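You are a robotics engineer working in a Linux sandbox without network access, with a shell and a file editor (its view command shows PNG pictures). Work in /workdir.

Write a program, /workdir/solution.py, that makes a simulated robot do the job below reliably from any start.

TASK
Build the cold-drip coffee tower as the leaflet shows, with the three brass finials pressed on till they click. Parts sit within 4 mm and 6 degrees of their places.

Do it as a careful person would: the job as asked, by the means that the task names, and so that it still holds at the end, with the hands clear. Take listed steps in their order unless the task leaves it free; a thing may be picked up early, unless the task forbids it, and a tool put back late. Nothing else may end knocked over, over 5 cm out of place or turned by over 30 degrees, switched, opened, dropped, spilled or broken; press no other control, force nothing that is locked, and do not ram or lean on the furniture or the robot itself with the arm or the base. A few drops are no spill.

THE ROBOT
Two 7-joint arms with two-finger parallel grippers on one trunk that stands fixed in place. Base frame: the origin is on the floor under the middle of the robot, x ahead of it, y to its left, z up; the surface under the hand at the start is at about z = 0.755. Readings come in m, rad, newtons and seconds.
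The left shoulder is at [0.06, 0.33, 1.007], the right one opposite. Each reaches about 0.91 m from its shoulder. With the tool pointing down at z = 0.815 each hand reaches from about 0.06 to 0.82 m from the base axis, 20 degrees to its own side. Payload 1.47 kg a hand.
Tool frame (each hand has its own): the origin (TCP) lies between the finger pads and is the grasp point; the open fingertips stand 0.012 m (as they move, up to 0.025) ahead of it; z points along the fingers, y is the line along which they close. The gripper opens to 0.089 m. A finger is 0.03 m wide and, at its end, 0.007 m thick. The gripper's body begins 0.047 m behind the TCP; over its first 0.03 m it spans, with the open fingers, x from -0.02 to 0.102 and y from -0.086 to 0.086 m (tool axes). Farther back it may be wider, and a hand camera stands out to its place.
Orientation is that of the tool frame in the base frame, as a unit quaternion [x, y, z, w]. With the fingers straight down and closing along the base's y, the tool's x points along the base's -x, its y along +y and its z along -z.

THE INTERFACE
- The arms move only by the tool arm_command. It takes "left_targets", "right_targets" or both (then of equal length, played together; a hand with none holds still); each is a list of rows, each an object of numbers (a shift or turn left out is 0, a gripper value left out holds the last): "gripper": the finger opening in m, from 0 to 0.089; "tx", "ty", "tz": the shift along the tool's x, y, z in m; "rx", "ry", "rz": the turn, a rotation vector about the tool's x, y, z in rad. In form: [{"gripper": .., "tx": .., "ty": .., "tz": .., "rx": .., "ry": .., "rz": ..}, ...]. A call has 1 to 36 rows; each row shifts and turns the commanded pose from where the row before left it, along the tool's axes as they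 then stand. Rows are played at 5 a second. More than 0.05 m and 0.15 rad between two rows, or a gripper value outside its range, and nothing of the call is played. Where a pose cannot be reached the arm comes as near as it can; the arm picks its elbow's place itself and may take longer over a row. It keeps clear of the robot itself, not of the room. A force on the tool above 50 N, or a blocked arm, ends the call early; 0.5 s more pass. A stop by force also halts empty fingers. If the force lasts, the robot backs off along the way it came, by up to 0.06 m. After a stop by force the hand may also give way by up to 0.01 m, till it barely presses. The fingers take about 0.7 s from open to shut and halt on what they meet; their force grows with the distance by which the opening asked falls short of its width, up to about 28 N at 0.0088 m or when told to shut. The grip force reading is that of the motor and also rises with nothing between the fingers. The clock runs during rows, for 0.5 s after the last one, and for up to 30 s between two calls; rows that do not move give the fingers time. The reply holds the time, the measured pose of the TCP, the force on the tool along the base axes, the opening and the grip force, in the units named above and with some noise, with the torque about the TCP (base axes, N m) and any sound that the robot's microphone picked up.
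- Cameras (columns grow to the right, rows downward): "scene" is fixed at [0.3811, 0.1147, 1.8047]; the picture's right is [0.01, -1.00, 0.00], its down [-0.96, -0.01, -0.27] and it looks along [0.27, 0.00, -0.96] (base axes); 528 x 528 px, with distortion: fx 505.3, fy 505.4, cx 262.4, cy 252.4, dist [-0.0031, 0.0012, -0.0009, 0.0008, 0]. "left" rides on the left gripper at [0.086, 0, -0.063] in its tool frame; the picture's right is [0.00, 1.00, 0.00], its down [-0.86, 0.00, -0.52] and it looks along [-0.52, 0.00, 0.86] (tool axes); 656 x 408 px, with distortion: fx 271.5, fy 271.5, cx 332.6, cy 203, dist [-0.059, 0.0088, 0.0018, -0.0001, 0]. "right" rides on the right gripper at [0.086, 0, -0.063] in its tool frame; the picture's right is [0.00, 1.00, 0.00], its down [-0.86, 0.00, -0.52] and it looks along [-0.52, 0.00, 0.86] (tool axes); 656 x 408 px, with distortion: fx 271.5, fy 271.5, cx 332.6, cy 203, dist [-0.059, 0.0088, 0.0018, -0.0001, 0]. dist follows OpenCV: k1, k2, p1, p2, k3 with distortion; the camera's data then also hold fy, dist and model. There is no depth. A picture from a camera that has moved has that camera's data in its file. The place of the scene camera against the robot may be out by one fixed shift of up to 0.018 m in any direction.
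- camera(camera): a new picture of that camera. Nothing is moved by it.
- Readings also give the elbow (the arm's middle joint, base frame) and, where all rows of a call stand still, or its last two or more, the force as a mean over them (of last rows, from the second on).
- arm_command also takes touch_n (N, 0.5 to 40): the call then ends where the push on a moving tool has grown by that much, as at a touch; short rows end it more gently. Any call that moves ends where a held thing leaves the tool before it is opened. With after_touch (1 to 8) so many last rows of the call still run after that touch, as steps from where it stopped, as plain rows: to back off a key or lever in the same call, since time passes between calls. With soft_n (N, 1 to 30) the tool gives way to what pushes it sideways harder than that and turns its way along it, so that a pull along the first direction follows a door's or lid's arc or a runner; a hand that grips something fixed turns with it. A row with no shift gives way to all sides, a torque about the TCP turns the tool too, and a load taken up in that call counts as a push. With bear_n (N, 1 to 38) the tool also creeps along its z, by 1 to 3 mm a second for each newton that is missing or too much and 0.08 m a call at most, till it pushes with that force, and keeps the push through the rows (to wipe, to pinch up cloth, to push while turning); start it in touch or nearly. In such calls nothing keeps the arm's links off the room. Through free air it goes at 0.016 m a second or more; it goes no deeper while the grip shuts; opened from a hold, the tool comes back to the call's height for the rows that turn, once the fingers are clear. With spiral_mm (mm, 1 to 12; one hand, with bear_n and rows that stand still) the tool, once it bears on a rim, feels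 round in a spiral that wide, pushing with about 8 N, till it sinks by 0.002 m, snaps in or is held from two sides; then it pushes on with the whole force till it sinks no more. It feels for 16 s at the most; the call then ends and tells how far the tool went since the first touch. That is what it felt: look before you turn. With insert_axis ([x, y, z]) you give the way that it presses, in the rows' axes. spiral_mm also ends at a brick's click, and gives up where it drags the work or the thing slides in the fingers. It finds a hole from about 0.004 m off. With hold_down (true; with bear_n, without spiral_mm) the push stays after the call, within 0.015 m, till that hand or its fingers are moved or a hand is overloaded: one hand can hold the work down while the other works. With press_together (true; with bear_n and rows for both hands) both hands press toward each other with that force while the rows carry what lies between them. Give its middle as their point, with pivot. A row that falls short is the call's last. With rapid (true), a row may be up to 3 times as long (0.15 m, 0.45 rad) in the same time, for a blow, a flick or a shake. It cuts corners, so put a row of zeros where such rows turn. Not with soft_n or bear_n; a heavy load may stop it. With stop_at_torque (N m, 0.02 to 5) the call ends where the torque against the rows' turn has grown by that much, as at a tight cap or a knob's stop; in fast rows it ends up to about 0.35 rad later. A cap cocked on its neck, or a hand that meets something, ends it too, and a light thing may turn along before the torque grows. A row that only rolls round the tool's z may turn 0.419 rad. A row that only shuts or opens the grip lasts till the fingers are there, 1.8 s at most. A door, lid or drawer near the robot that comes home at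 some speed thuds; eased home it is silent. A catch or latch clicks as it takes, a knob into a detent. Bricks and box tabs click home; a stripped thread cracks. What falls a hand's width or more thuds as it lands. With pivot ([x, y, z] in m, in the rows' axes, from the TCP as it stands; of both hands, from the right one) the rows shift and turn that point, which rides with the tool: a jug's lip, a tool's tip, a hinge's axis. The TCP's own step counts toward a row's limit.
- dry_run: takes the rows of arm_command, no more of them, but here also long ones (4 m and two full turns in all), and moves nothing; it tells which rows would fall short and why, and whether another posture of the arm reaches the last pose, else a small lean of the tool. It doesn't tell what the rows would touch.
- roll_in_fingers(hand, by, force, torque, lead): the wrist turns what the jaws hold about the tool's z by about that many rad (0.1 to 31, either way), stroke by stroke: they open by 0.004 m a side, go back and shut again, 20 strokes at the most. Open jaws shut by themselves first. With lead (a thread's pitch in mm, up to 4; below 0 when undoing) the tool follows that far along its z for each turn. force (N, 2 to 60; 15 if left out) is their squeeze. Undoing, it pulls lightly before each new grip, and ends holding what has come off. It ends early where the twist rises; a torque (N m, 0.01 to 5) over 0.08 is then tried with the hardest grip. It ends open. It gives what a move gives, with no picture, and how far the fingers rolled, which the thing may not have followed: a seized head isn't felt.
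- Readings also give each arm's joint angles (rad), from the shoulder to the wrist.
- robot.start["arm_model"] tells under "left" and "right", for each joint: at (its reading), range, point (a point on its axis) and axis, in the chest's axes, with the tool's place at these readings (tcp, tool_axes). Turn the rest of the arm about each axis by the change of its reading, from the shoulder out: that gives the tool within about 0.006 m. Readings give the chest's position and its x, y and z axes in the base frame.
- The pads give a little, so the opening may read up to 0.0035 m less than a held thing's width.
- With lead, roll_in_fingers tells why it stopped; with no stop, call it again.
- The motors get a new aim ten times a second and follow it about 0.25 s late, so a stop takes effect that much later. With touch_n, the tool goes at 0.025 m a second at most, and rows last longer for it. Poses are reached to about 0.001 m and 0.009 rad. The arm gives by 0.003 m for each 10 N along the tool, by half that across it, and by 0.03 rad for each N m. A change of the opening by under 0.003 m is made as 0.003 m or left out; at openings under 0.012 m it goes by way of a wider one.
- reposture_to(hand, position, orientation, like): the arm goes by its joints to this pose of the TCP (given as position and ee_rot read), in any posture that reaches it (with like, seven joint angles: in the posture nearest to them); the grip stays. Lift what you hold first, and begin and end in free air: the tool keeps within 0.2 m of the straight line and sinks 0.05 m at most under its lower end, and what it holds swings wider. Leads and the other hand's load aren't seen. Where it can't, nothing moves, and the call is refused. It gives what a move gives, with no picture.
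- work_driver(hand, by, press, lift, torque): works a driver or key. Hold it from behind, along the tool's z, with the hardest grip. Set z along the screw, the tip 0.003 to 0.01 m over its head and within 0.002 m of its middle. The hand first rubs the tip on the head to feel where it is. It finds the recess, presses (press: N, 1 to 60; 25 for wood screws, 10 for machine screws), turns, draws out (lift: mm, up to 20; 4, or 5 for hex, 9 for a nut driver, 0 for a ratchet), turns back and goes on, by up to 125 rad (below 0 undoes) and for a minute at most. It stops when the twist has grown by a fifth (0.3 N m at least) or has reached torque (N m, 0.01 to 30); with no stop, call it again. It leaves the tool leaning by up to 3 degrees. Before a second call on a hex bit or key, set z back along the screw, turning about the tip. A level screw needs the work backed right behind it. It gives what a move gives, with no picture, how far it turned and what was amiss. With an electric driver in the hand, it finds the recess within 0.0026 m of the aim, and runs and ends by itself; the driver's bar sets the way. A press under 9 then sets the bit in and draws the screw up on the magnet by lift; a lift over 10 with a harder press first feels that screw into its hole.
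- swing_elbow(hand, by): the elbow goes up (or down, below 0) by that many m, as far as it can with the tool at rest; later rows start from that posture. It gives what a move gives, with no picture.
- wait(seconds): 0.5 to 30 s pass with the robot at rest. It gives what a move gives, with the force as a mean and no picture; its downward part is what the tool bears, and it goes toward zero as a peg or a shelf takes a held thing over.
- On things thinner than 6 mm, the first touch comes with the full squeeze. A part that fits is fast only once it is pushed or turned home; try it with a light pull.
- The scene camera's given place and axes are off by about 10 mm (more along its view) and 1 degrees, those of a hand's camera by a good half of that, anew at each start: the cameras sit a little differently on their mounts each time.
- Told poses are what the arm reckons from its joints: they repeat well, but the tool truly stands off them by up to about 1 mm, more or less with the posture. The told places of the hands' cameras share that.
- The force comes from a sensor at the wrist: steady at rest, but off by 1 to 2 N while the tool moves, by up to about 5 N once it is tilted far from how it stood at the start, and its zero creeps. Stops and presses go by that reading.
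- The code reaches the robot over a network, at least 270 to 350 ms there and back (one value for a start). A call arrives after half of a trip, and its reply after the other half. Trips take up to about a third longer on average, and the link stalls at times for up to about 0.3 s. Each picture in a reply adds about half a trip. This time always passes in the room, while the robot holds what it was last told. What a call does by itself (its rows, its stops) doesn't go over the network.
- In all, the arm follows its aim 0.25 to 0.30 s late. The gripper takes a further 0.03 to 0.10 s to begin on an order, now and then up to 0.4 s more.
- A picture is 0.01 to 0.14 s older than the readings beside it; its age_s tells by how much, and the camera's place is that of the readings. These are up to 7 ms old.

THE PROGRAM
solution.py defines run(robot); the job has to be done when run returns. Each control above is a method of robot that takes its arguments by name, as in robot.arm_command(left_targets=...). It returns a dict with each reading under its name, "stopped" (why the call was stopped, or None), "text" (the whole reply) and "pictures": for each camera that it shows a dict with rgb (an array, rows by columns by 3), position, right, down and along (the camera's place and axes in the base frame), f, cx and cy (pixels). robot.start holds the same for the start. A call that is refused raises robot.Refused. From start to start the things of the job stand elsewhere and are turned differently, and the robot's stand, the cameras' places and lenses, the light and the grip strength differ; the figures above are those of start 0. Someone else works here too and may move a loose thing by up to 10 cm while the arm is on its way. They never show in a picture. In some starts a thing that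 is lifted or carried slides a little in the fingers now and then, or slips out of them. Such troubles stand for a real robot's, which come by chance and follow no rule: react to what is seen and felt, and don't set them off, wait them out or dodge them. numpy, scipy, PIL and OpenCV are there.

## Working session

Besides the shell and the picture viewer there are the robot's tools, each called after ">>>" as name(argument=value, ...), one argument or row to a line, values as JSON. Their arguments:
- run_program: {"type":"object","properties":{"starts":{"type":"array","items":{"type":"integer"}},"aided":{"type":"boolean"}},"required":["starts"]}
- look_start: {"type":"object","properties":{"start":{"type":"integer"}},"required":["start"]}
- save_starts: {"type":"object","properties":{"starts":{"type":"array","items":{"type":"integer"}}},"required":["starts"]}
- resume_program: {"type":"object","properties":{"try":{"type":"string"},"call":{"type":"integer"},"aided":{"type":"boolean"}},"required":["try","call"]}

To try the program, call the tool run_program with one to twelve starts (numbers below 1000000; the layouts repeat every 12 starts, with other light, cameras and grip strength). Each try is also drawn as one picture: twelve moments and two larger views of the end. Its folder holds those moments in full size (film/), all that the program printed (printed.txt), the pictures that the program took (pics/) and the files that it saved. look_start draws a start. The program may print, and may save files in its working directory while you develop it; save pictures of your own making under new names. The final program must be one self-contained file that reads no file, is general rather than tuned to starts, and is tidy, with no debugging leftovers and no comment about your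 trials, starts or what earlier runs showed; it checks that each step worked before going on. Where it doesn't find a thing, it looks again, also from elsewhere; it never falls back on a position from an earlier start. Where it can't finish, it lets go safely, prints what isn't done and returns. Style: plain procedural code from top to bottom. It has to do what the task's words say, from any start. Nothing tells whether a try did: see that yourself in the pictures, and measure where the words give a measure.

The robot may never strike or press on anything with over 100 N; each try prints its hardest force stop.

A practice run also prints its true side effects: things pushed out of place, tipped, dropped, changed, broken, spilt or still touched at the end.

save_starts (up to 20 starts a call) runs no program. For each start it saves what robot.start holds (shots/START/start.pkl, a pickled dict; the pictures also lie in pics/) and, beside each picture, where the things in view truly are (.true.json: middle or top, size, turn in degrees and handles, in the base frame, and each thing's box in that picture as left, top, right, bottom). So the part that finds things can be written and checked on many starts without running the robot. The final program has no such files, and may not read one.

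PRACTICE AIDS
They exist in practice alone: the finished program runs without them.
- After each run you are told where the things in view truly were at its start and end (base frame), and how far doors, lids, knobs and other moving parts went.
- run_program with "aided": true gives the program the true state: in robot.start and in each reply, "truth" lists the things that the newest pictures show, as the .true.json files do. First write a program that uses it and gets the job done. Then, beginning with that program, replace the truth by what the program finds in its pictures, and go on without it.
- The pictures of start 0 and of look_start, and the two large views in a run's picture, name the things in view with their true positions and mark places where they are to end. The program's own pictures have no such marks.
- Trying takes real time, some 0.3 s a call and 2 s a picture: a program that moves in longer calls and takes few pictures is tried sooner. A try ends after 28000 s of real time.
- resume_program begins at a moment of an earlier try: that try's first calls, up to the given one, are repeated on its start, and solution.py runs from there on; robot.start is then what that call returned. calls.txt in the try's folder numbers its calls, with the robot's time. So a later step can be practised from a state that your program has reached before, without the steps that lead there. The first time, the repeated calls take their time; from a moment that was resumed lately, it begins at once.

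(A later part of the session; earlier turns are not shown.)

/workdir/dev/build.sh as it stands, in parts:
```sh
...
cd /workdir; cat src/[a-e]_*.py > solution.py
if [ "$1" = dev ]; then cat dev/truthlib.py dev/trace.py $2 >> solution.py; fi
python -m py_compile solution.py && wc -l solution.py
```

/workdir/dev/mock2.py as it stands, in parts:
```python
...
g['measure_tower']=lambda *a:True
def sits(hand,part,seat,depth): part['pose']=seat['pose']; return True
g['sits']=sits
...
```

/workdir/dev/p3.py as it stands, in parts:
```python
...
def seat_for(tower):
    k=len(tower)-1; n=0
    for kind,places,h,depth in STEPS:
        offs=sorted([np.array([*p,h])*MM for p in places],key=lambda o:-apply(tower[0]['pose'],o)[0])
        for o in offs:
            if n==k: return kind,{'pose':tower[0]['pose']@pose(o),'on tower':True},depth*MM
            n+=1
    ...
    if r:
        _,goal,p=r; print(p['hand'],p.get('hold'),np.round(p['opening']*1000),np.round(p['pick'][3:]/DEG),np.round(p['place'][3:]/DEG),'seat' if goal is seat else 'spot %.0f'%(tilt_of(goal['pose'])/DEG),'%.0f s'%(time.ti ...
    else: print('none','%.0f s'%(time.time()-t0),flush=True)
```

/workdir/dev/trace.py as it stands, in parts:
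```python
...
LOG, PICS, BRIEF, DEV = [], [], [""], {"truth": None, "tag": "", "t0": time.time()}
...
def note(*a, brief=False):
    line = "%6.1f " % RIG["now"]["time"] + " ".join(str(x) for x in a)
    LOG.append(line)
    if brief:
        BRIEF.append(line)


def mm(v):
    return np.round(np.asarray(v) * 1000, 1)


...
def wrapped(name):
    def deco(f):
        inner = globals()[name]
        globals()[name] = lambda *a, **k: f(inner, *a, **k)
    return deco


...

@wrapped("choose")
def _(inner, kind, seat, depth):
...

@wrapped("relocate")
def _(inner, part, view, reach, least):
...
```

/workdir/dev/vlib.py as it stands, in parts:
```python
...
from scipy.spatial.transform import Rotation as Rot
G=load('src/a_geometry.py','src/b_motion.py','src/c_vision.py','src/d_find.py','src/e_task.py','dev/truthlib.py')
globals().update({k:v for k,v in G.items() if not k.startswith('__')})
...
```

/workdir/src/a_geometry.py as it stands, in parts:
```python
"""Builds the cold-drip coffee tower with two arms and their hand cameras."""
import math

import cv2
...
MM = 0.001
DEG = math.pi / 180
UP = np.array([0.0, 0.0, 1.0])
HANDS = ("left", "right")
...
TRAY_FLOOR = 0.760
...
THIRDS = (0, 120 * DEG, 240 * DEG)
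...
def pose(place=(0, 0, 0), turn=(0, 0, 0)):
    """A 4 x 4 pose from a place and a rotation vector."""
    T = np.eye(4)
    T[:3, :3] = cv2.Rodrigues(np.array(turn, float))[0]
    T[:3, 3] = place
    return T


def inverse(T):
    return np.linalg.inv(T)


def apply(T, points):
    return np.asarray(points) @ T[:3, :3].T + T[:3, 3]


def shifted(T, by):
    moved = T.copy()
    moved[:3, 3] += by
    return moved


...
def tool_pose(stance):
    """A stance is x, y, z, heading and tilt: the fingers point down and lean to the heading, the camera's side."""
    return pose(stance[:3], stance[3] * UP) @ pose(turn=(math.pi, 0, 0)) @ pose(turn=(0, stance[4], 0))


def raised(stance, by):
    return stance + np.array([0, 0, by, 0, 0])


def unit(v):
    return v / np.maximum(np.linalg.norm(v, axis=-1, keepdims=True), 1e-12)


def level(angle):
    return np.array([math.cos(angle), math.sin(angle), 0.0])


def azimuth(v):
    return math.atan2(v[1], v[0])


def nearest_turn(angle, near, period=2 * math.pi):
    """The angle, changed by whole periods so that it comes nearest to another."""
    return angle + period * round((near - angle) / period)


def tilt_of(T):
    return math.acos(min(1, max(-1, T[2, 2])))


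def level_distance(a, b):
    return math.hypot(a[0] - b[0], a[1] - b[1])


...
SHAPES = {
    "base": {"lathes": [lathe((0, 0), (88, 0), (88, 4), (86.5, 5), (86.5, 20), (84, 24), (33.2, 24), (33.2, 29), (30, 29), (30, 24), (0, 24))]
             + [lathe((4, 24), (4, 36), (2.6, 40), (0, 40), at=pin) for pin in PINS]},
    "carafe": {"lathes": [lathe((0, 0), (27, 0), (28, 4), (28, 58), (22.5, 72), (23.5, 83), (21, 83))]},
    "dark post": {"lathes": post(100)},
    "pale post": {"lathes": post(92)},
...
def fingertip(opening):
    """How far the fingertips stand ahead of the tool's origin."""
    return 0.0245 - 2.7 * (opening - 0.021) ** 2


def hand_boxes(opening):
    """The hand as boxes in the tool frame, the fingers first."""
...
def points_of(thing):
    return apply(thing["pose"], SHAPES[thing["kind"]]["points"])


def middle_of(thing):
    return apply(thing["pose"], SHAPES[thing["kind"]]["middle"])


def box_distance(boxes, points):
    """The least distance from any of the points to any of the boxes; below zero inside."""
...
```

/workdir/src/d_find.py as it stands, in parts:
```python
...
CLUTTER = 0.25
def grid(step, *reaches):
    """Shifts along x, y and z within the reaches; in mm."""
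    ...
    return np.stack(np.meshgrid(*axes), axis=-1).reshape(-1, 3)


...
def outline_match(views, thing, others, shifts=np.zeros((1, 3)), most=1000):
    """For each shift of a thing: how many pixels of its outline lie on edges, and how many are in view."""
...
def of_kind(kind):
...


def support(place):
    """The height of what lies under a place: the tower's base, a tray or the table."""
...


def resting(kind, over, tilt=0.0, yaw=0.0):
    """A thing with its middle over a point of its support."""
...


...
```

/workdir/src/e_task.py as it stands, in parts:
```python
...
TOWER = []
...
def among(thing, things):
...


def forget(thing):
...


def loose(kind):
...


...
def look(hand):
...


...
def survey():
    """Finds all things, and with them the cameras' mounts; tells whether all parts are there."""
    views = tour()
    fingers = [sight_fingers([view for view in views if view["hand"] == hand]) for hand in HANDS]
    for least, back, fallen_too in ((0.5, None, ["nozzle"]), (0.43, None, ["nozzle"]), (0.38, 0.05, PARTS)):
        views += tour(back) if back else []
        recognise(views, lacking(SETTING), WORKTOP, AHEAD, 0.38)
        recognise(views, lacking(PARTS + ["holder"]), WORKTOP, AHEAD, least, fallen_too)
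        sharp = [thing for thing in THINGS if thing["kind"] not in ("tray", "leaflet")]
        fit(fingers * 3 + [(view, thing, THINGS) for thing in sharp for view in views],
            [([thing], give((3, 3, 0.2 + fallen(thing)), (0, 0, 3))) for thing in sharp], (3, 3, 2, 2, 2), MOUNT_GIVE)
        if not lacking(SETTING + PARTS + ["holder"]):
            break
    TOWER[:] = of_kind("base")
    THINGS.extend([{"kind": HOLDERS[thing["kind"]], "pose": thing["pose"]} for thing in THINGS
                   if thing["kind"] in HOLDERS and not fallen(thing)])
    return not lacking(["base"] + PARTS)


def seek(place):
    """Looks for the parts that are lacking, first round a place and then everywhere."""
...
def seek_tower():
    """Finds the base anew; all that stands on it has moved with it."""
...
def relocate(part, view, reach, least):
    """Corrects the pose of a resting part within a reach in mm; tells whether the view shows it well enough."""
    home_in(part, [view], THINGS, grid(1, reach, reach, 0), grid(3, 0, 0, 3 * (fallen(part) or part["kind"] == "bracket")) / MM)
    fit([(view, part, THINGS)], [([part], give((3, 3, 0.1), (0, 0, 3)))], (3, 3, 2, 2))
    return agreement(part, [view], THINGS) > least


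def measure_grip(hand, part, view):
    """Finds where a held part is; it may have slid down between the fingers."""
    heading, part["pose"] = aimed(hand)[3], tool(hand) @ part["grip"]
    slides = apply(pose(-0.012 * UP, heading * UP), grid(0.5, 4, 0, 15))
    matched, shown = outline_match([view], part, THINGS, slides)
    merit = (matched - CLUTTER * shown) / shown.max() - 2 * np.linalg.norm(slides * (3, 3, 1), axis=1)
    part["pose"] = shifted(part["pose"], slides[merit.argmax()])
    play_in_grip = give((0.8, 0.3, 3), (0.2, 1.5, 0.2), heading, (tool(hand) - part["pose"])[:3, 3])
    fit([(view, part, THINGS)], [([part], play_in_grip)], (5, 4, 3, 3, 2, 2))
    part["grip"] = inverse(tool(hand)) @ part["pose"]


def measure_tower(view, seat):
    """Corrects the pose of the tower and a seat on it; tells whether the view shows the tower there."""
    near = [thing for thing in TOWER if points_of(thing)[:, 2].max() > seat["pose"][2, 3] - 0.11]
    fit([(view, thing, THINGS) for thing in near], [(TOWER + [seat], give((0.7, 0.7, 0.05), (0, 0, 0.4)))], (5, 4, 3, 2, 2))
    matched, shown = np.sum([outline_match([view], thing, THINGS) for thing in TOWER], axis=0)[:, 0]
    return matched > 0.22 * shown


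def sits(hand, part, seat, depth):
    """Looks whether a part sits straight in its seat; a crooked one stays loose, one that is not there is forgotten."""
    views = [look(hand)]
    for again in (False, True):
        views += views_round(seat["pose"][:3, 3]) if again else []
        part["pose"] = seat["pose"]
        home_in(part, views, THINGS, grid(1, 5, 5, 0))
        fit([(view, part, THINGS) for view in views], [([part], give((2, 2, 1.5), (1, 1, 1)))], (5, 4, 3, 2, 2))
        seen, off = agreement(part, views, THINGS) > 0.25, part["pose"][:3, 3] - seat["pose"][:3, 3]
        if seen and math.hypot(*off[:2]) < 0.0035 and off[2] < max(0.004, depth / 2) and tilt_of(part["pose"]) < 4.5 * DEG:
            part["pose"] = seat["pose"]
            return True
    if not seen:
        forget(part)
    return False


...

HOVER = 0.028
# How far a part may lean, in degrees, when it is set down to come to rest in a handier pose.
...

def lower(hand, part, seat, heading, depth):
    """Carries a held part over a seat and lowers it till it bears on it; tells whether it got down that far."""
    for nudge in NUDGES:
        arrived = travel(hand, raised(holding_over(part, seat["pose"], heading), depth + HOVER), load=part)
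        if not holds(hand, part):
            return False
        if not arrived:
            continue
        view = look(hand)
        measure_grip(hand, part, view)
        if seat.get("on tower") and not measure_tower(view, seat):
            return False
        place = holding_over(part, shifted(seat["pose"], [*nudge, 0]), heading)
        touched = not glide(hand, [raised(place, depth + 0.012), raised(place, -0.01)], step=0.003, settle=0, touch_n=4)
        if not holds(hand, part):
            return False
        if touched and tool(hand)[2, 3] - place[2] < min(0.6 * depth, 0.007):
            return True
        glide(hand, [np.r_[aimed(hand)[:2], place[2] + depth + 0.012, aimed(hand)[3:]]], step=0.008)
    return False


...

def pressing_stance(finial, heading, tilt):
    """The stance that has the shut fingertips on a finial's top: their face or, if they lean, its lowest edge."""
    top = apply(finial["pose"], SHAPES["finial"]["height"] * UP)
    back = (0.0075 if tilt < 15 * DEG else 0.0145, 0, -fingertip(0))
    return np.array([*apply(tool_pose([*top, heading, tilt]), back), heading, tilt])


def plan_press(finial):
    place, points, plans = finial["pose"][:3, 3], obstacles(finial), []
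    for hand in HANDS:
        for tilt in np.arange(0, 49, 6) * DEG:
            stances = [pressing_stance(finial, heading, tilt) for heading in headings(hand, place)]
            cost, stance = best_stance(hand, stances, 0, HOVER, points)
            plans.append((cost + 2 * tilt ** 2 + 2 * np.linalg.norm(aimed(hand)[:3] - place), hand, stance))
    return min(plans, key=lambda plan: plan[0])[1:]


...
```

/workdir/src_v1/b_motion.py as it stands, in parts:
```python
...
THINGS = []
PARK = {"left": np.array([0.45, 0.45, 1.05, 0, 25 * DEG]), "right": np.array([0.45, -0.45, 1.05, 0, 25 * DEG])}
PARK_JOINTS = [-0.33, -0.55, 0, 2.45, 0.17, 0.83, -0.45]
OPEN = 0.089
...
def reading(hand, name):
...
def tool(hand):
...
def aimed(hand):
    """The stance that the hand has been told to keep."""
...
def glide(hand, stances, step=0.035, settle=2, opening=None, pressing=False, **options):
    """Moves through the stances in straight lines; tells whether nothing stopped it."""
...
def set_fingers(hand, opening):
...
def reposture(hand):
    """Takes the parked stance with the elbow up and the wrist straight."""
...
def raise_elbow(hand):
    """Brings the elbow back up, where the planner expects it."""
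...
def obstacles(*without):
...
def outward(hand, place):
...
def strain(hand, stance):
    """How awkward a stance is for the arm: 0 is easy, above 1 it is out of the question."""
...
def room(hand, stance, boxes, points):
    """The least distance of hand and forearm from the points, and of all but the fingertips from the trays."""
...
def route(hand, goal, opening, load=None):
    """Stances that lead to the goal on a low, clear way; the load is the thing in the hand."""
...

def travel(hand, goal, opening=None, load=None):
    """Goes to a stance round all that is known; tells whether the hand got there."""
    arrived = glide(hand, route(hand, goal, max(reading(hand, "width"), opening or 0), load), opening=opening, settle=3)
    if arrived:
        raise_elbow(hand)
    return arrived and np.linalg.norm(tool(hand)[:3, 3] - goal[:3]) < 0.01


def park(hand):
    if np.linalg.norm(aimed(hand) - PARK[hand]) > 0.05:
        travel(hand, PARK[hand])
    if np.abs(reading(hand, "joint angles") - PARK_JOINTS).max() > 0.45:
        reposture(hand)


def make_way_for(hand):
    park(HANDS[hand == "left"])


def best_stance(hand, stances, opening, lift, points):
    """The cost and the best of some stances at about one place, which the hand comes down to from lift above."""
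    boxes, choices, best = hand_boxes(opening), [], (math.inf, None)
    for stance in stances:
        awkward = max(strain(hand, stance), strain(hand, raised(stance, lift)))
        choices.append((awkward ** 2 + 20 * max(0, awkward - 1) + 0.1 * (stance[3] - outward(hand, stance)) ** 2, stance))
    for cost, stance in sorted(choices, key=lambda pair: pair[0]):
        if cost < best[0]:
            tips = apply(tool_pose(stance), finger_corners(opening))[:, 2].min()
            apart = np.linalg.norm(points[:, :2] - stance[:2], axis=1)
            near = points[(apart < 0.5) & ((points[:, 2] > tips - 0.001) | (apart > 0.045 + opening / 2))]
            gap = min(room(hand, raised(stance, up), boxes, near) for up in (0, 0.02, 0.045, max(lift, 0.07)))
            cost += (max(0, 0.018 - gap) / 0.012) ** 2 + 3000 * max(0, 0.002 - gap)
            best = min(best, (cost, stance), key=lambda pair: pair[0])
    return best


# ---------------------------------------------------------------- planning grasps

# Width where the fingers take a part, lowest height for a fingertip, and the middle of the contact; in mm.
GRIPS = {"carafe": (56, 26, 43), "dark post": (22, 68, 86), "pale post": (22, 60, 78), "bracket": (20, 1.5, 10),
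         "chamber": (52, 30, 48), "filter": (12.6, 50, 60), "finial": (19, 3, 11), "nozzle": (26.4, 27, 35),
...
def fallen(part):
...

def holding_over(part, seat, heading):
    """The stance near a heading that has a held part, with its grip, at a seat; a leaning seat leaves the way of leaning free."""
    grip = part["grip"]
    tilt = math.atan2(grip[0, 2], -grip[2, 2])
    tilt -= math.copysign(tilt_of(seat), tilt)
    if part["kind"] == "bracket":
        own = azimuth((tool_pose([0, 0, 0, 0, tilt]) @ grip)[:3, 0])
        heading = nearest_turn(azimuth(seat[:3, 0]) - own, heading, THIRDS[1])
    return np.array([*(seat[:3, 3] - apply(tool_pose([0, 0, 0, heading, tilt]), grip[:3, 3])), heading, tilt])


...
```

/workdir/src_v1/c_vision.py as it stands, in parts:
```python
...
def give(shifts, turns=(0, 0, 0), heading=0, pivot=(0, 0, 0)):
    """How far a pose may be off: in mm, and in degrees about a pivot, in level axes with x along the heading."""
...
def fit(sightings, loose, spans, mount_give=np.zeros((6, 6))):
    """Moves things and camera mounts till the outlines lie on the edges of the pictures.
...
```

```bash
cd /workdir; rm -rf src_v2; cp -r src src_v2; python - <<'EOF'
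import re
p='src/b_motion.py'; s=open(p).read()
head=s[:s.index('def travel(')]
new='''def travel(hand, goal, opening=None, load=None):
    """Goes to a stance round all that is known, first untwisting the shoulder if need be; tells whether the hand got there."""
    if abs(reading(hand, "joint angles")[0]) > 2 and goal is not PARK[hand]:
        park(hand, load)
    arrived = glide(hand, route(hand, goal, max(reading(hand, "width"), opening or 0), load), opening=opening, settle=3)
    if arrived and goal is not PARK[hand]:
        raise_elbow(hand)
    return arrived and np.linalg.norm(tool(hand)[:3, 3] - goal[:3]) < 0.01


def park(hand, load=None):
    if np.linalg.norm(aimed(hand) - PARK[hand]) > 0.05:
        travel(hand, PARK[hand], load=load)
    if np.abs(reading(hand, "joint angles") - PARK_JOINTS).max() > 0.45:
        reposture(hand)


def make_way_for(hand):
    park(HANDS[hand == "left"])


def cheapest(*choices):
    return min(choices, key=lambda choice: choice[0])


def best_stance(hand, stances, opening, lift, points, limit=math.inf):
    """The cost and the best, under a limit, of some stances at about one place, which the hand comes down to from lift above."""
    boxes, choices, best = hand_boxes(opening), [], (limit, None)
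    for stance in stances:
        awkward = max(strain(hand, stance), strain(hand, raised(stance, lift)))
        choices.append((awkward ** 2 + 20 * max(0, awkward - 1) + 0.1 * (stance[3] - outward(hand, stance)) ** 2, stance))
    for cost, stance in sorted(choices, key=lambda pair: pair[0]):
        if cost < best[0]:
            tips = apply(tool_pose(stance), finger_corners(opening))[:, 2].min()
            apart = np.linalg.norm(points[:, :2] - stance[:2], axis=1)
            near = points[(apart < 0.5) & ((points[:, 2] > tips - 0.001) | (apart > 0.045 + opening / 2))]
            gap = min(room(hand, raised(stance, up), boxes, near) for up in (0, 0.02, 0.045, max(lift, 0.07)))
            best = cheapest(best, (cost + (max(0, 0.018 - gap) / 0.012) ** 2 + 3000 * max(0, 0.002 - gap), stance))
    return best


# ---------------------------------------------------------------- planning grasps

# Holds on a part: its width there, the lowest height for a fingertip and the middle of the contact; in mm.
# The first serves for building, the others only for moving the part out of an awkward place.
HOLDS = {"carafe": [(56, 26, 43), (56, 4, 24)],
         "dark post": [(22, 68, 86), (22, 32, 50), (22, -4, 16)],
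         "pale post": [(22, 60, 78), (22, 28, 46), (22, -4, 16)],
         "bracket": [(20, 1.5, 10)],
         "chamber": [(52, 30, 48), (52, 0, 24)],
         "filter": [(12.6, 50, 60), (44, -20, 1.5)],
         "finial": [(19, 3, 11), (19, -20, 8)],
         "nozzle": [(26.4, 27, 35), (41.4, -10, 23.5)],
         "reservoir": [(56, 38, 56), (56, 0, 34)],
         "lid": [(16, 14, 21), (57, -20, 9)]}
ABOVE, HOVER = 0.07, 0.028


def finger_corners(opening):
    return np.array([(x, 0, fingertip(opening) - back) for x in (-0.0155, 0.0155) for back in (0, 0.03)])


def leaning(part):
    return tilt_of(part["pose"]) > 3 * DEG


def headings(hand, place, spread=120):
    return outward(hand, place) + np.arange(-spread, spread + 1, 10) * DEG


def aligned(part, heading):
    """The nearest heading that runs along an arm of a bracket; any will do for the round parts."""
    return nearest_turn(azimuth(part["pose"][:3, 0]) + math.pi, heading, THIRDS[1]) if part["kind"] == "bracket" else heading


def skew_of(part, heading):
    """How far a part leans toward one of the fingers."""
    return math.asin(np.clip(part["pose"][:3, 2] @ level(heading + math.pi / 2), -1, 1))


def contact_of(part, hold, heading):
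    """The point of a part that comes between the finger pads; a bracket is taken by an arm."""
    arm = level(heading - azimuth(part["pose"][:3, 0])) * (0.0426 if part["kind"] == "bracket" else 0)
    return apply(part["pose"], hold[2] * MM * UP - arm)


def squeezed(part, hold, heading):
    """The pose to which the shutting fingers turn a part."""
    contact, hinge = contact_of(part, hold, heading), unit(np.cross(level(heading + math.pi / 2), part["pose"][:3, 2]))
    return pose(contact, skew_of(part, heading) * hinge) @ shifted(part["pose"], -contact)


def grasp(part, hold, heading, tilt):
    """The stance that takes a part, with the fingertips clear of its support."""
    (width, floor, middle), contact, at = np.array(hold) * MM, contact_of(part, hold, heading), squeezed(part, hold, heading)
    rise = min(contact[2] - points_of(part)[:, 2].min() - 0.0015, 0.014 + (middle - floor - 0.014) * at[2, 2] ** 2)
    slope, side = math.tan(max(abs(tilt), 1e-6)), 1 if tilt >= 0 else -1
    ahead = (min(rise / slope, 0.031 / math.cos(tilt) - rise * slope) - rise * slope) / 2
    corner = contact - rise * UP - side * ahead * level(heading)
    stance = np.array([*apply(tool_pose([*corner, heading, tilt]), (side * 0.0155, 0, -fingertip(width))), heading, tilt])
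    lowest = apply(inverse(at) @ tool_pose(stance), finger_corners(width))[:, 2].min()
    upward = np.maximum(at[:3, 2], (-1, -1, 0))
    stance[:3] += max(0, floor - lowest) * upward / max(upward @ upward, 0.5)
    return stance


def takes_well(part, hold, stance, opening):
    """Whether the contact lies well between the pads and nothing else of the hand touches the part."""
    width, back = hold[0] * MM, inverse(tool_pose(stance))
    x, _, z = apply(back, contact_of(part, hold, stance[3]))
    return abs(x) < 0.013 and z < fingertip(width) - 0.003 and all(
        box_distance(hand_boxes(gap), apply(back @ at, SHAPES[part["kind"]]["points"])) > 0
        for gap, at in ((opening, part["pose"]), (width + 0.004, squeezed(part, hold, stance[3]))))


def righting_tilt(grip):
    """The tilt of the hand at which the held part stands upright."""
    return math.atan2(grip[0, 2], -grip[2, 2])


def holding_over(part, seat, heading):
    """The stance near a heading that has a held part, with its grip, at a seat; a leaning seat leaves the way of leaning free."""
    grip, anchor = part["grip"], SHAPES[part["kind"]]["middle"] * math.sin(tilt_of(seat))
    tilt = righting_tilt(grip) - math.copysign(tilt_of(seat), righting_tilt(grip))
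    if part["kind"] == "bracket":
        own = azimuth((tool_pose([0, 0, 0, 0, tilt]) @ grip)[:3, 0])
        heading = nearest_turn(azimuth(seat[:3, 0]) - own, heading, THIRDS[1])
    return np.array([*(apply(seat, anchor) - apply(tool_pose([0, 0, 0, heading, tilt]) @ grip, anchor)), heading, tilt])


def ways_to_take(part, roughly):
    """The least cost, hand, hold, heading and tilt of each way to take a part, the likeliest first."""
    ways, place, axis = [], middle_of(part), azimuth(part["pose"][:3, 2])
    for hand, (rank, hold) in itertools.product(HANDS, enumerate(HOLDS[part["kind"]][:None if roughly else 1])):
        turns = (nearest_turn(axis, heading, 10 * DEG) for heading in headings(hand, place, 180 if leaning(part) else 120))
        for heading in {round(aligned(part, heading), 5) for heading in turns}:
            skew = abs(skew_of(part, heading))
            if skew < (45 if roughly else 12) * DEG:
                cost = 0.3 * rank + 8 * skew ** 2 + skew
                tilts = range(24 if part["kind"] == "bracket" else -24 if leaning(part) or roughly else 0, 61, 6)
                ways += [(cost + 0.1 * (heading - outward(hand, place)) ** 2, hand, hold, heading, tilt * DEG) for tilt in tilts]
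    return sorted(ways, key=lambda way: way[0] + 0.01 * abs(way[4] - 15 * DEG))


def plan_placing(hand, part, goals, points, limit):
    """The cost, if under a limit, of bringing a held part to the best of some goals, with that goal and the stance there."""
    best = (limit, None, None)
    for goal in goals:
        at, start = goal["pose"][:3, 3], part["pose"][:3, 3]
        places = [holding_over(part, goal["pose"], heading) for heading in headings(hand, at)]
        cost = goal["cost"] + 0.8 * (places[0][4] - 15 * DEG) ** 2
        cost += 0.2 + 3 * abs(start[1] - at[1]) if (hand == "left") != (start[1] > at[1]) else 0
        if cost < best[0] and -30 * DEG < places[0][4] < 92 * DEG:
            if tilt_of(goal["pose"]) > 80 * DEG:
                places = [place for place in places if (tool_pose(place) @ part["grip"])[:3, 2] @ level(outward(hand, at)) > -0.5]
            places = {round(place[3], 4): place for place in places}.values()
            placing, place = best_stance(hand, places, part["hold"][0] * MM + 0.008, goal["depth"] + HOVER, points, best[0] - cost)
            best = best if place is None else (cost + placing, goal, place)
    return best


def plan_transfer(part, goals, roughly, limit):
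    """The cost, if under a limit, and the plan for taking a part and bringing it to one of some goals."""
    points, best, placings = obstacles(part), (limit, None), {}
    least = min(goal["cost"] for goal in goals)
    for cost, hand, hold, heading, tilt in ways_to_take(part, roughly):
        if cost + least >= best[0]:
            continue
        pick, skew = grasp(part, hold, heading, tilt), abs(skew_of(part, heading))
        held = {**part, "hold": hold, "grip": inverse(tool_pose(pick)) @ squeezed(part, hold, heading)}
        alike = hand, hold, round(righting_tilt(held["grip"]) / (2 * DEG))
        cost -= 0.1 * (heading - outward(hand, middle_of(part))) ** 2
        for spare, extra in ((0.02, 0), (0.009, 1.5)):
            opening = hold[0] * MM / math.cos(skew) + 0.031 * math.tan(skew) + spare
            left = best[0] - cost - extra - placings.get(alike, (least,))[0]
            picking, free = best_stance(hand, [pick] if left > 0 and opening < OPEN else [], opening - 0.002, ABOVE, points, left)
            if free is not None and takes_well(part, hold, pick, opening):
                if alike not in placings:
                    placings[alike] = plan_placing(hand, held, goals, points, best[0])
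                placing, goal, place = placings[alike]
                plan = {"part": part, "hand": hand, "hold": hold, "opening": opening, "pick": pick, "goal": goal, "place": place}
                best = cheapest(best, (cost + extra + picking + placing, plan))
    return best
'''
open(p,'w').write(head+new)

p='src/a_geometry.py'; s=open(p).read()
s=s.replace('import math\n','import itertools\nimport math\n',1); open(p,'w').write(s)

p='src/e_task.py'; s=open(p).read()
def rep(a,b,n=1):
    global s
    assert s.count(a)>=1,a
    s=s.replace(a,b) if n==0 else s.replace(a,b,n)
rep('fallen(thing)','leaning(thing)',0)
rep('3 * (fallen(part) or','3 * (leaning(part) or')
a=s.index('def measure_grip'); b=s.index('def measure_tower')
s=s[:a]+'''def measure_grip(hand, part, view):
    """Finds where a held part is; it may have slid down between the fingers and, if it was taken leaning, swung."""
    heading, best = aimed(hand)[3], (-math.inf,)
    slides = apply(pose(-0.012 * UP, heading * UP), grid(0.5, 4, 0, 15))
    for swing in range(-12, 13, 3) if part["may swing"] else (0,):
        part["pose"] = tool(hand) @ pose(turn=(0, swing * DEG, 0)) @ part["grip"]
        matched, shown = outline_match([view], part, THINGS, slides)
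        merit = (matched - CLUTTER * shown) / shown.max() - 2 * np.linalg.norm(slides * (3, 3, 1), axis=1) - 0.002 * abs(swing)
        best = max(best, (merit.max(), shifted(part["pose"], slides[merit.argmax()])), key=lambda pair: pair[0])
    part["pose"] = best[1]
    play_in_grip = give((0.8, 0.3, 3), (0.2, 4 if part["may swing"] else 1.5, 0.2), heading, (tool(hand) - part["pose"])[:3, 3])
    fit([(view, part, THINGS)], [([part], play_in_grip)], (5, 4, 3, 3, 2, 2))
    part["grip"] = inverse(tool(hand)) @ part["pose"]


'''+s[b:]
rep('def sits(hand, part, seat, depth):','def sits(hand, part, seat):')
rep('max(0.004, depth / 2)','max(0.004, seat["depth"] / 2)')
a=s.index('HOVER = 0.028'); b=s.index('def pressing_stance')
s=s[:a]+'''# The leans, in degrees and the best first, at which a part may be set down to come to rest in a handier pose.
SET_DOWN = {"carafe": (10, 90), "dark post": (0, 90), "pale post": (0, 90), "bracket": (0,), "chamber": (5, 90), "filter": (15, 104),
            "finial": (15, 90), "nozzle": (66, 114), "reservoir": (90,), "lid": (20, 50)}
NUDGES = np.array([(0, 0), (0, 0), (1.5, 0), (-1.5, 0), (0, 1.5), (0, -1.5)]) * MM


def holds(hand, part):
    return abs(reading(hand, "width") - part["hold"][0] * MM) < 0.0045 and reading(hand, "finger_force") > 5


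def let_go(hand, part):
    """Opens the fingers a little and lifts them over the part."""
    width, floor, _ = np.array(part["hold"]) * MM
    gripping = reading(hand, "finger_force") > 5
    set_fingers(hand, max(width + 0.009, reading(hand, "width") + 0.009 * gripping))
    glide(hand, [raised(aimed(hand), SHAPES[part["kind"]]["height"] - floor + 0.02)], step=0.015, settle=3)


def pick_up(plan, least):
    """Takes a part, looking at it from above and again between the fingers; tells whether it is held."""
    part, hand, hold, (_, _, _, heading, tilt) = (plan[key] for key in ("part", "hand", "hold", "pick"))
    part.update({"hold": hold, "may swing": leaning(part)})
    if not (travel(hand, raised(plan["pick"], ABOVE), plan["opening"]) and relocate(part, look(hand), 7, least)):
        return False
    pick = grasp(part, hold, aligned(part, heading), tilt)
    glide(hand, [raised(pick, ABOVE - 0.01), pick], step=0.005, settle=3, touch_n=6)
    if tool(hand)[2, 3] > pick[2] + 0.004 or not relocate(part, look(hand), 3, least):
        return False
    pick = grasp(part, hold, aligned(part, heading), tilt)
    if level_distance(pick, aimed(hand)) > 0.0008:
        glide(hand, [np.r_[pick[:2], aimed(hand)[2], pick[3:]]])
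    set_fingers(hand, hold[0] * MM - 0.01)
    part["grip"] = pose(apply(inverse(tool(hand)), pick[:3]) * (1, 0, 1)) @ inverse(tool_pose(pick)) @ squeezed(part, hold, pick[3])
    return holds(hand, part) and glide(hand, [raised(aimed(hand), 0.025)], step=0.009) and holds(hand, part)


def lower(hand, part, seat, heading):
    """Carries a held part over a seat and lowers it till it bears on it; tells whether it got down that far."""
    depth = seat["depth"]
    for nudge in NUDGES:
        arrived = travel(hand, raised(holding_over(part, seat["pose"], heading), depth + HOVER), load=part)
        if not holds(hand, part):
            return False
        if not arrived:
            continue
        view = look(hand)
        measure_grip(hand, part, view)
        if seat.get("on tower") and not measure_tower(view, seat):
            return False
        place = holding_over(part, shifted(seat["pose"], [*nudge, 0]), heading)
        touched = not glide(hand, [raised(place, depth + 0.012), raised(place, -0.01)], step=0.003, settle=0, touch_n=4)
        if not holds(hand, part):
            return False
        if depth == 0 or touched and tool(hand)[2, 3] - place[2] < min(0.6 * depth, 0.007):
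            return True
        glide(hand, [np.r_[aimed(hand)[:2], place[2] + depth + 0.012, aimed(hand)[3:]]], step=0.008)
    return False


def free_spots(part, cost):
    """A few roomy places on the trays, as seats on which to set the part down."""
    places = np.array([apply(tray["pose"], shift) for tray in of_kind("tray") for shift in grid(20, 80, 100, 0)]).reshape(-1, 3)
    clearances = np.minimum(cKDTree(obstacles(part)[:, :2]).query(places[:, :2])[0], 0.07)
    kept = []
    for index in np.argsort(0.05 * np.linalg.norm(places - middle_of(part), axis=1) - clearances):
        if len(kept) < 5 and all(level_distance(places[index], places[other]) > 0.05 for other in kept):
            kept.append(index)
    return [{**resting(part["kind"], np.r_[places[index, :2], TRAY_FLOOR], lean * DEG), "depth": 0,
             "cost": cost + 3 * rank + 200 * max(0, SHAPES[part["kind"]]["reach"] * math.sin(lean * DEG) - clearances[index])}
            for rank, lean in enumerate(SET_DOWN[part["kind"]]) for index in kept]


def choose(kind, seat, attempt):
    """The plan for bringing the handiest part of a kind to the seat or, if all are awkward, to a free spot."""
    best, parts = (25, None), sorted(loose(kind), key=lambda part: level_distance(middle_of(part), seat["pose"][:3, 3]))
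    for part in parts:
        cost, plan = plan_transfer(part, [seat], False, best[0] - 0.1)
        best = (cost, plan) if plan else best
    for part in parts if of_kind("tray") else ():
        detour = (2.5 if leaning(part) else 10) + 0.5 * attempt
        if best[0] > detour + 1.5:
            best = cheapest(best, plan_transfer(part, free_spots(part, detour), True, best[0]))
    return best[1]


def install(kind, offset, depth):
    """Brings a part of a kind to its seat, given from the tower's base; returns the part once it sits there."""
    for attempt in range(10):
        seat = {"pose": TOWER[0]["pose"] @ pose(offset), "depth": depth, "cost": 0, "on tower": True}
        plan = choose(kind, seat, attempt)
        if not plan:
            places = [middle_of(part) for part in loose(kind)] + [seat["pose"][:3, 3]]
            THINGS[:] = [thing for thing in THINGS if not among(thing, loose(kind))]
            seek(places[0])
            continue
        part, hand = plan["part"], plan["hand"]
        last_seen = middle_of(part)
        make_way_for(hand)
        if pick_up(plan, max(0.12, 0.33 - 0.08 * attempt)):
            home = {"pose": part["pose"], "depth": 0.014}
            if not lower(hand, part, plan["goal"], plan["place"][3]) and holds(hand, part):
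                lower(hand, part, home, plan["pick"][3])
                let_go(hand, part)
                part["pose"] = home["pose"]
                seek_tower()
                continue
            last_seen = (tool(hand) @ part["grip"])[:3, 3]
        let_go(hand, part)
        if level_distance(last_seen, seat["pose"][:3, 3]) > 0.02:
            forget(part)
        elif sits(hand, part, seat):
            TOWER.append(part)
            return part
        if not among(part, THINGS):
            glide(hand, [raised(aimed(hand), max(0, 0.92 - aimed(hand)[2]))])
            seek(last_seen)
    return None


'''+s[b:]
rep('return min(plans, key=lambda plan: plan[0])[1:]','return cheapest(*plans)[1:]')
open(p,'w').write(s)

p='dev/trace.py'; s=open(p).read()
a=s.index('@wrapped("choose")'); b=s.index('@wrapped("relocate")')
s=s[:a]+'''@wrapped("plan_transfer")
def _(inner, *a):
    r = inner(*a)
    if r[1]:
        r[1]["cost"] = r[0]
    return r


@wrapped("choose")
def _(inner, kind, seat, attempt):
    t0 = time.time()
    p = inner(kind, seat, attempt)
    DEV["tag"] = "%s#%d" % (kind, len(TOWER))
    if p:
        note("==", DEV["tag"], p["hand"], "open", mm(p["opening"]), "pick", mm(p["pick"][:3]).round(), np.round(p["pick"][3:] / DEG), "place", mm(p["place"][:3]).round(), np.round(p["place"][3:] / DEG),
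             "seat" if p["goal"] is seat else "SPOT %.0f hold %s skew %.0f" % (tilt_of(p["goal"]["pose"]) / DEG, p["hold"], skew_of(p["part"], p["pick"][3]) / DEG), "cost %.1f" % p["cost"], "%.1f s" % (time.time() - t0),
             brief=leaning(p["part"]) or p["goal"] is not seat)
    else:
        note("!! no plan", DEV["tag"], brief=True)
    return p


'''+s[b:]
s=s.replace('seat, heading, depth)','seat, heading)').replace('hand, part, seat, depth)','hand, part, seat)')
open(p,'w').write(s)
p='dev/mock2.py'; s=open(p).read(); s=s.replace('def sits(hand,part,seat,depth)','def sits(hand,part,seat)'); open(p,'w').write(s)
p='dev/p3.py'; s=open(p).read()
s=s.replace("'on tower':True},depth*MM","'on tower':True,'depth':depth*MM,'cost':0},0")
s=s.replace("_,goal,p=r; print(p['hand'],p.get('hold'),","p=r; goal=p['goal']; print(p['hand'],p['hold'],'skew %.0f'%(skew_of(part,p['pick'][3])/DEG),")
open(p,'w').write(s)
EOF
dev/build.sh dev; cd dev; export OMP_NUM_THREADS=1; (timeout 500 python mock2.py 3 > /tmp/m3b.txt 2>&1 &) ; timeout 500 python p3.py /tmp/ev_*.pkl; cat /tmp/m3b.txt
```

```text
1585 solution.py
100_550 finial at [  70. -228.   12.] tilt 85 az -136 -> right (19, -20, 8) skew 30 60.0 [74. 42.] [-22. -28.] spot 15 17 s
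100_677 finial at [ -41. -111.   10.] tilt 90 az 69 -> right (19, 3, 11) skew 0 39.0 [-111.  -12.] [-40. -12.] spot 90 67 s
101_242 dark post at [-189.   30.   12.] tilt 89 az -156 -> left (22, 68, 86) skew -0 42.0 [-156.  -24.] [41. 65.] seat 1 s
101_328 bracket at [-58. 264.  10.] tilt 0 az 0 -> left (20, 1.5, 10) skew 0 40.0 [-124.   24.] [-65.  24.] seat 0 s
101_468 filter at [ -68. -101.   40.] tilt 21 az 90 -> right (12.6, 50, 60) skew 4 35.0 [80. 24.] [69. 45.] seat 13 s
101_469 filter at [ -68. -101.   40.] tilt 21 az 90 -> right (12.6, 50, 60) skew 4 35.0 [80. 24.] [69. 45.] seat 12 s
102_1075 lid at [ -74. -273.   33.] tilt 76 az 78 -> right (16, 14, 21) skew -0 36.0 [ 78. -18.] [66. 58.] seat 1 s
102_806 nozzle at [-153. -492.   21.] tilt 114 az -152 -> right (26.4, 27, 35) skew 9 52.0 [38. 24.] [ -8. -24.] spot 66 3 s
104_325 chamber at [  53. -110.   34.] tilt 51 az 73 -> right (52, 30, 48) skew 0 72.0 [73. 24.] [-41.  75.] seat 3 s
105_1198 pale post at [87. 45. 29.] tilt 70 az -137 -> left (22, 60, 78) skew 28 61.0 [ 73. -24.] [-59.  -1.] spot 90 69 s
105_186 dark post at [ 57. 174.  19.] tilt 86 az -64 -> left (22, 68, 86) skew 20 55.0 [-84. -24.] [-109.   62.] spot 0 19 s
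105_385 dark post at [ 45. 134.  16.] tilt 98 az -65 -> left (22, 68, 86) skew -0 42.0 [-65. -18.] [-90.  80.] seat 2 s
105_707 filter at [ -91. -199.   19.] tilt 104 az -109 -> left (12.6, 50, 60) skew -10 38.0 [-99.  -6.] [36. 83.] spot 15 31 s
105_857 pale post at [86. 45. 28.] tilt 71 az -137 -> left (22, 60, 78) skew -28 62.0 [-107.   48.] [-60.  26.] spot 90 59 s
The tower is built and its three finials have clicked.

real 72 s
72.16184878349304 503.79999999998665
  35.6 == carafe#1 right open 76.0 pick [ 659. -251.  808.] [50. 12.] place [609. -31. 828.] [19. 12.] seat cost 0.1 0.7 s
  57.8 == dark post#2 left open 42.0 pick [617. 177. 856.] [30. 18.] place [672. -25. 874.] [-20.  18.] seat cost 0.1 0.6 s
  85.2 == dark post#3 left open 42.0 pick [628. 269. 855.] [-30.  12.] place [582. -87. 874.] [-79.  12.] seat cost 0.1 0.6 s
 109.4 == dark post#4 left open 42.0 pick [640. 372. 855.] [-10.  12.] place [572.  24. 874.] [-31.  12.] seat cost 0.0 0.2 s
 133.6 == bracket#5 left open 40.0 pick [500. 374. 789.] [-67.  24.] place [584.   7. 909.] [-56.  24.] seat cost 1.0 0.7 s
 158.4 == chamber#6 right open 72.0 pick [ 659. -339.  814.] [-40.  12.] place [609. -31. 931.] [29. 12.] seat cost 0.1 0.8 s
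 186.0 == filter#7 right open 32.6 pick [ 522. -251.  840.] [-50.  30.] place [606. -30. 971.] [-1. 30.] seat cost 1.4 3.3 s
 212.0 == pale post#8 left open 42.0 pick [660. 126. 848.] [30. 24.] place [671. -23. 977.] [-30.  24.] seat cost 0.1 0.7 s
 239.6 == pale post#9 left open 42.0 pick [672. 220. 848.] [-50.  18.] place [580. -87. 976.] [-39.  18.] seat cost 0.1 0.4 s
 264.0 == pale post#10 left open 42.0 pick [683. 315. 847.] [ 0. 12.] place [572.  24. 976.] [-31.  12.] seat cost 0.0 0.1 s
 288.6 == bracket#11 left open 40.0 pick [563. 234. 790.] [-126.   24.] place [ 584.    7. 1011.] [-56.  24.] seat cost 1.1 0.3 s
 314.4 == finial#12 right open 39.0 pick [ 581. -298.  792.] [70. 24.] place [ 672.  -27. 1022.] [26. 24.] seat cost 0.7 7.7 s
 352.0 == finial#13 right open 39.0 pick [ 581. -346.  789.] [60.  6.] place [ 580.  -90. 1019.] [25.  6.] seat cost 0.7 6.7 s
 385.6 == finial#14 right open 39.0 pick [ 580. -391.  790.] [-60.  12.] place [ 570.   21. 1021.] [24. 12.] seat cost 0.7 3.3 s
 420.8 == nozzle#15 right open 46.4 pick [ 494. -281.  801.] [ 54. -12.] place [ 600.  -25. 1022.] [-31.  53.] seat cost 1.3 1.6 s
 447.0 == reservoir#16 right open 76.0 pick [ 658. -431.  822.] [40. 18.] place [ 608.  -32. 1058.] [29. 18.] seat cost 0.1 0.4 s
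 473.2 == lid#17 right open 36.0 pick [ 524. -436.  801.] [50. 24.] place [ 609.  -32. 1117.] [29. 24.] seat cost 0.2 0.8 s
```

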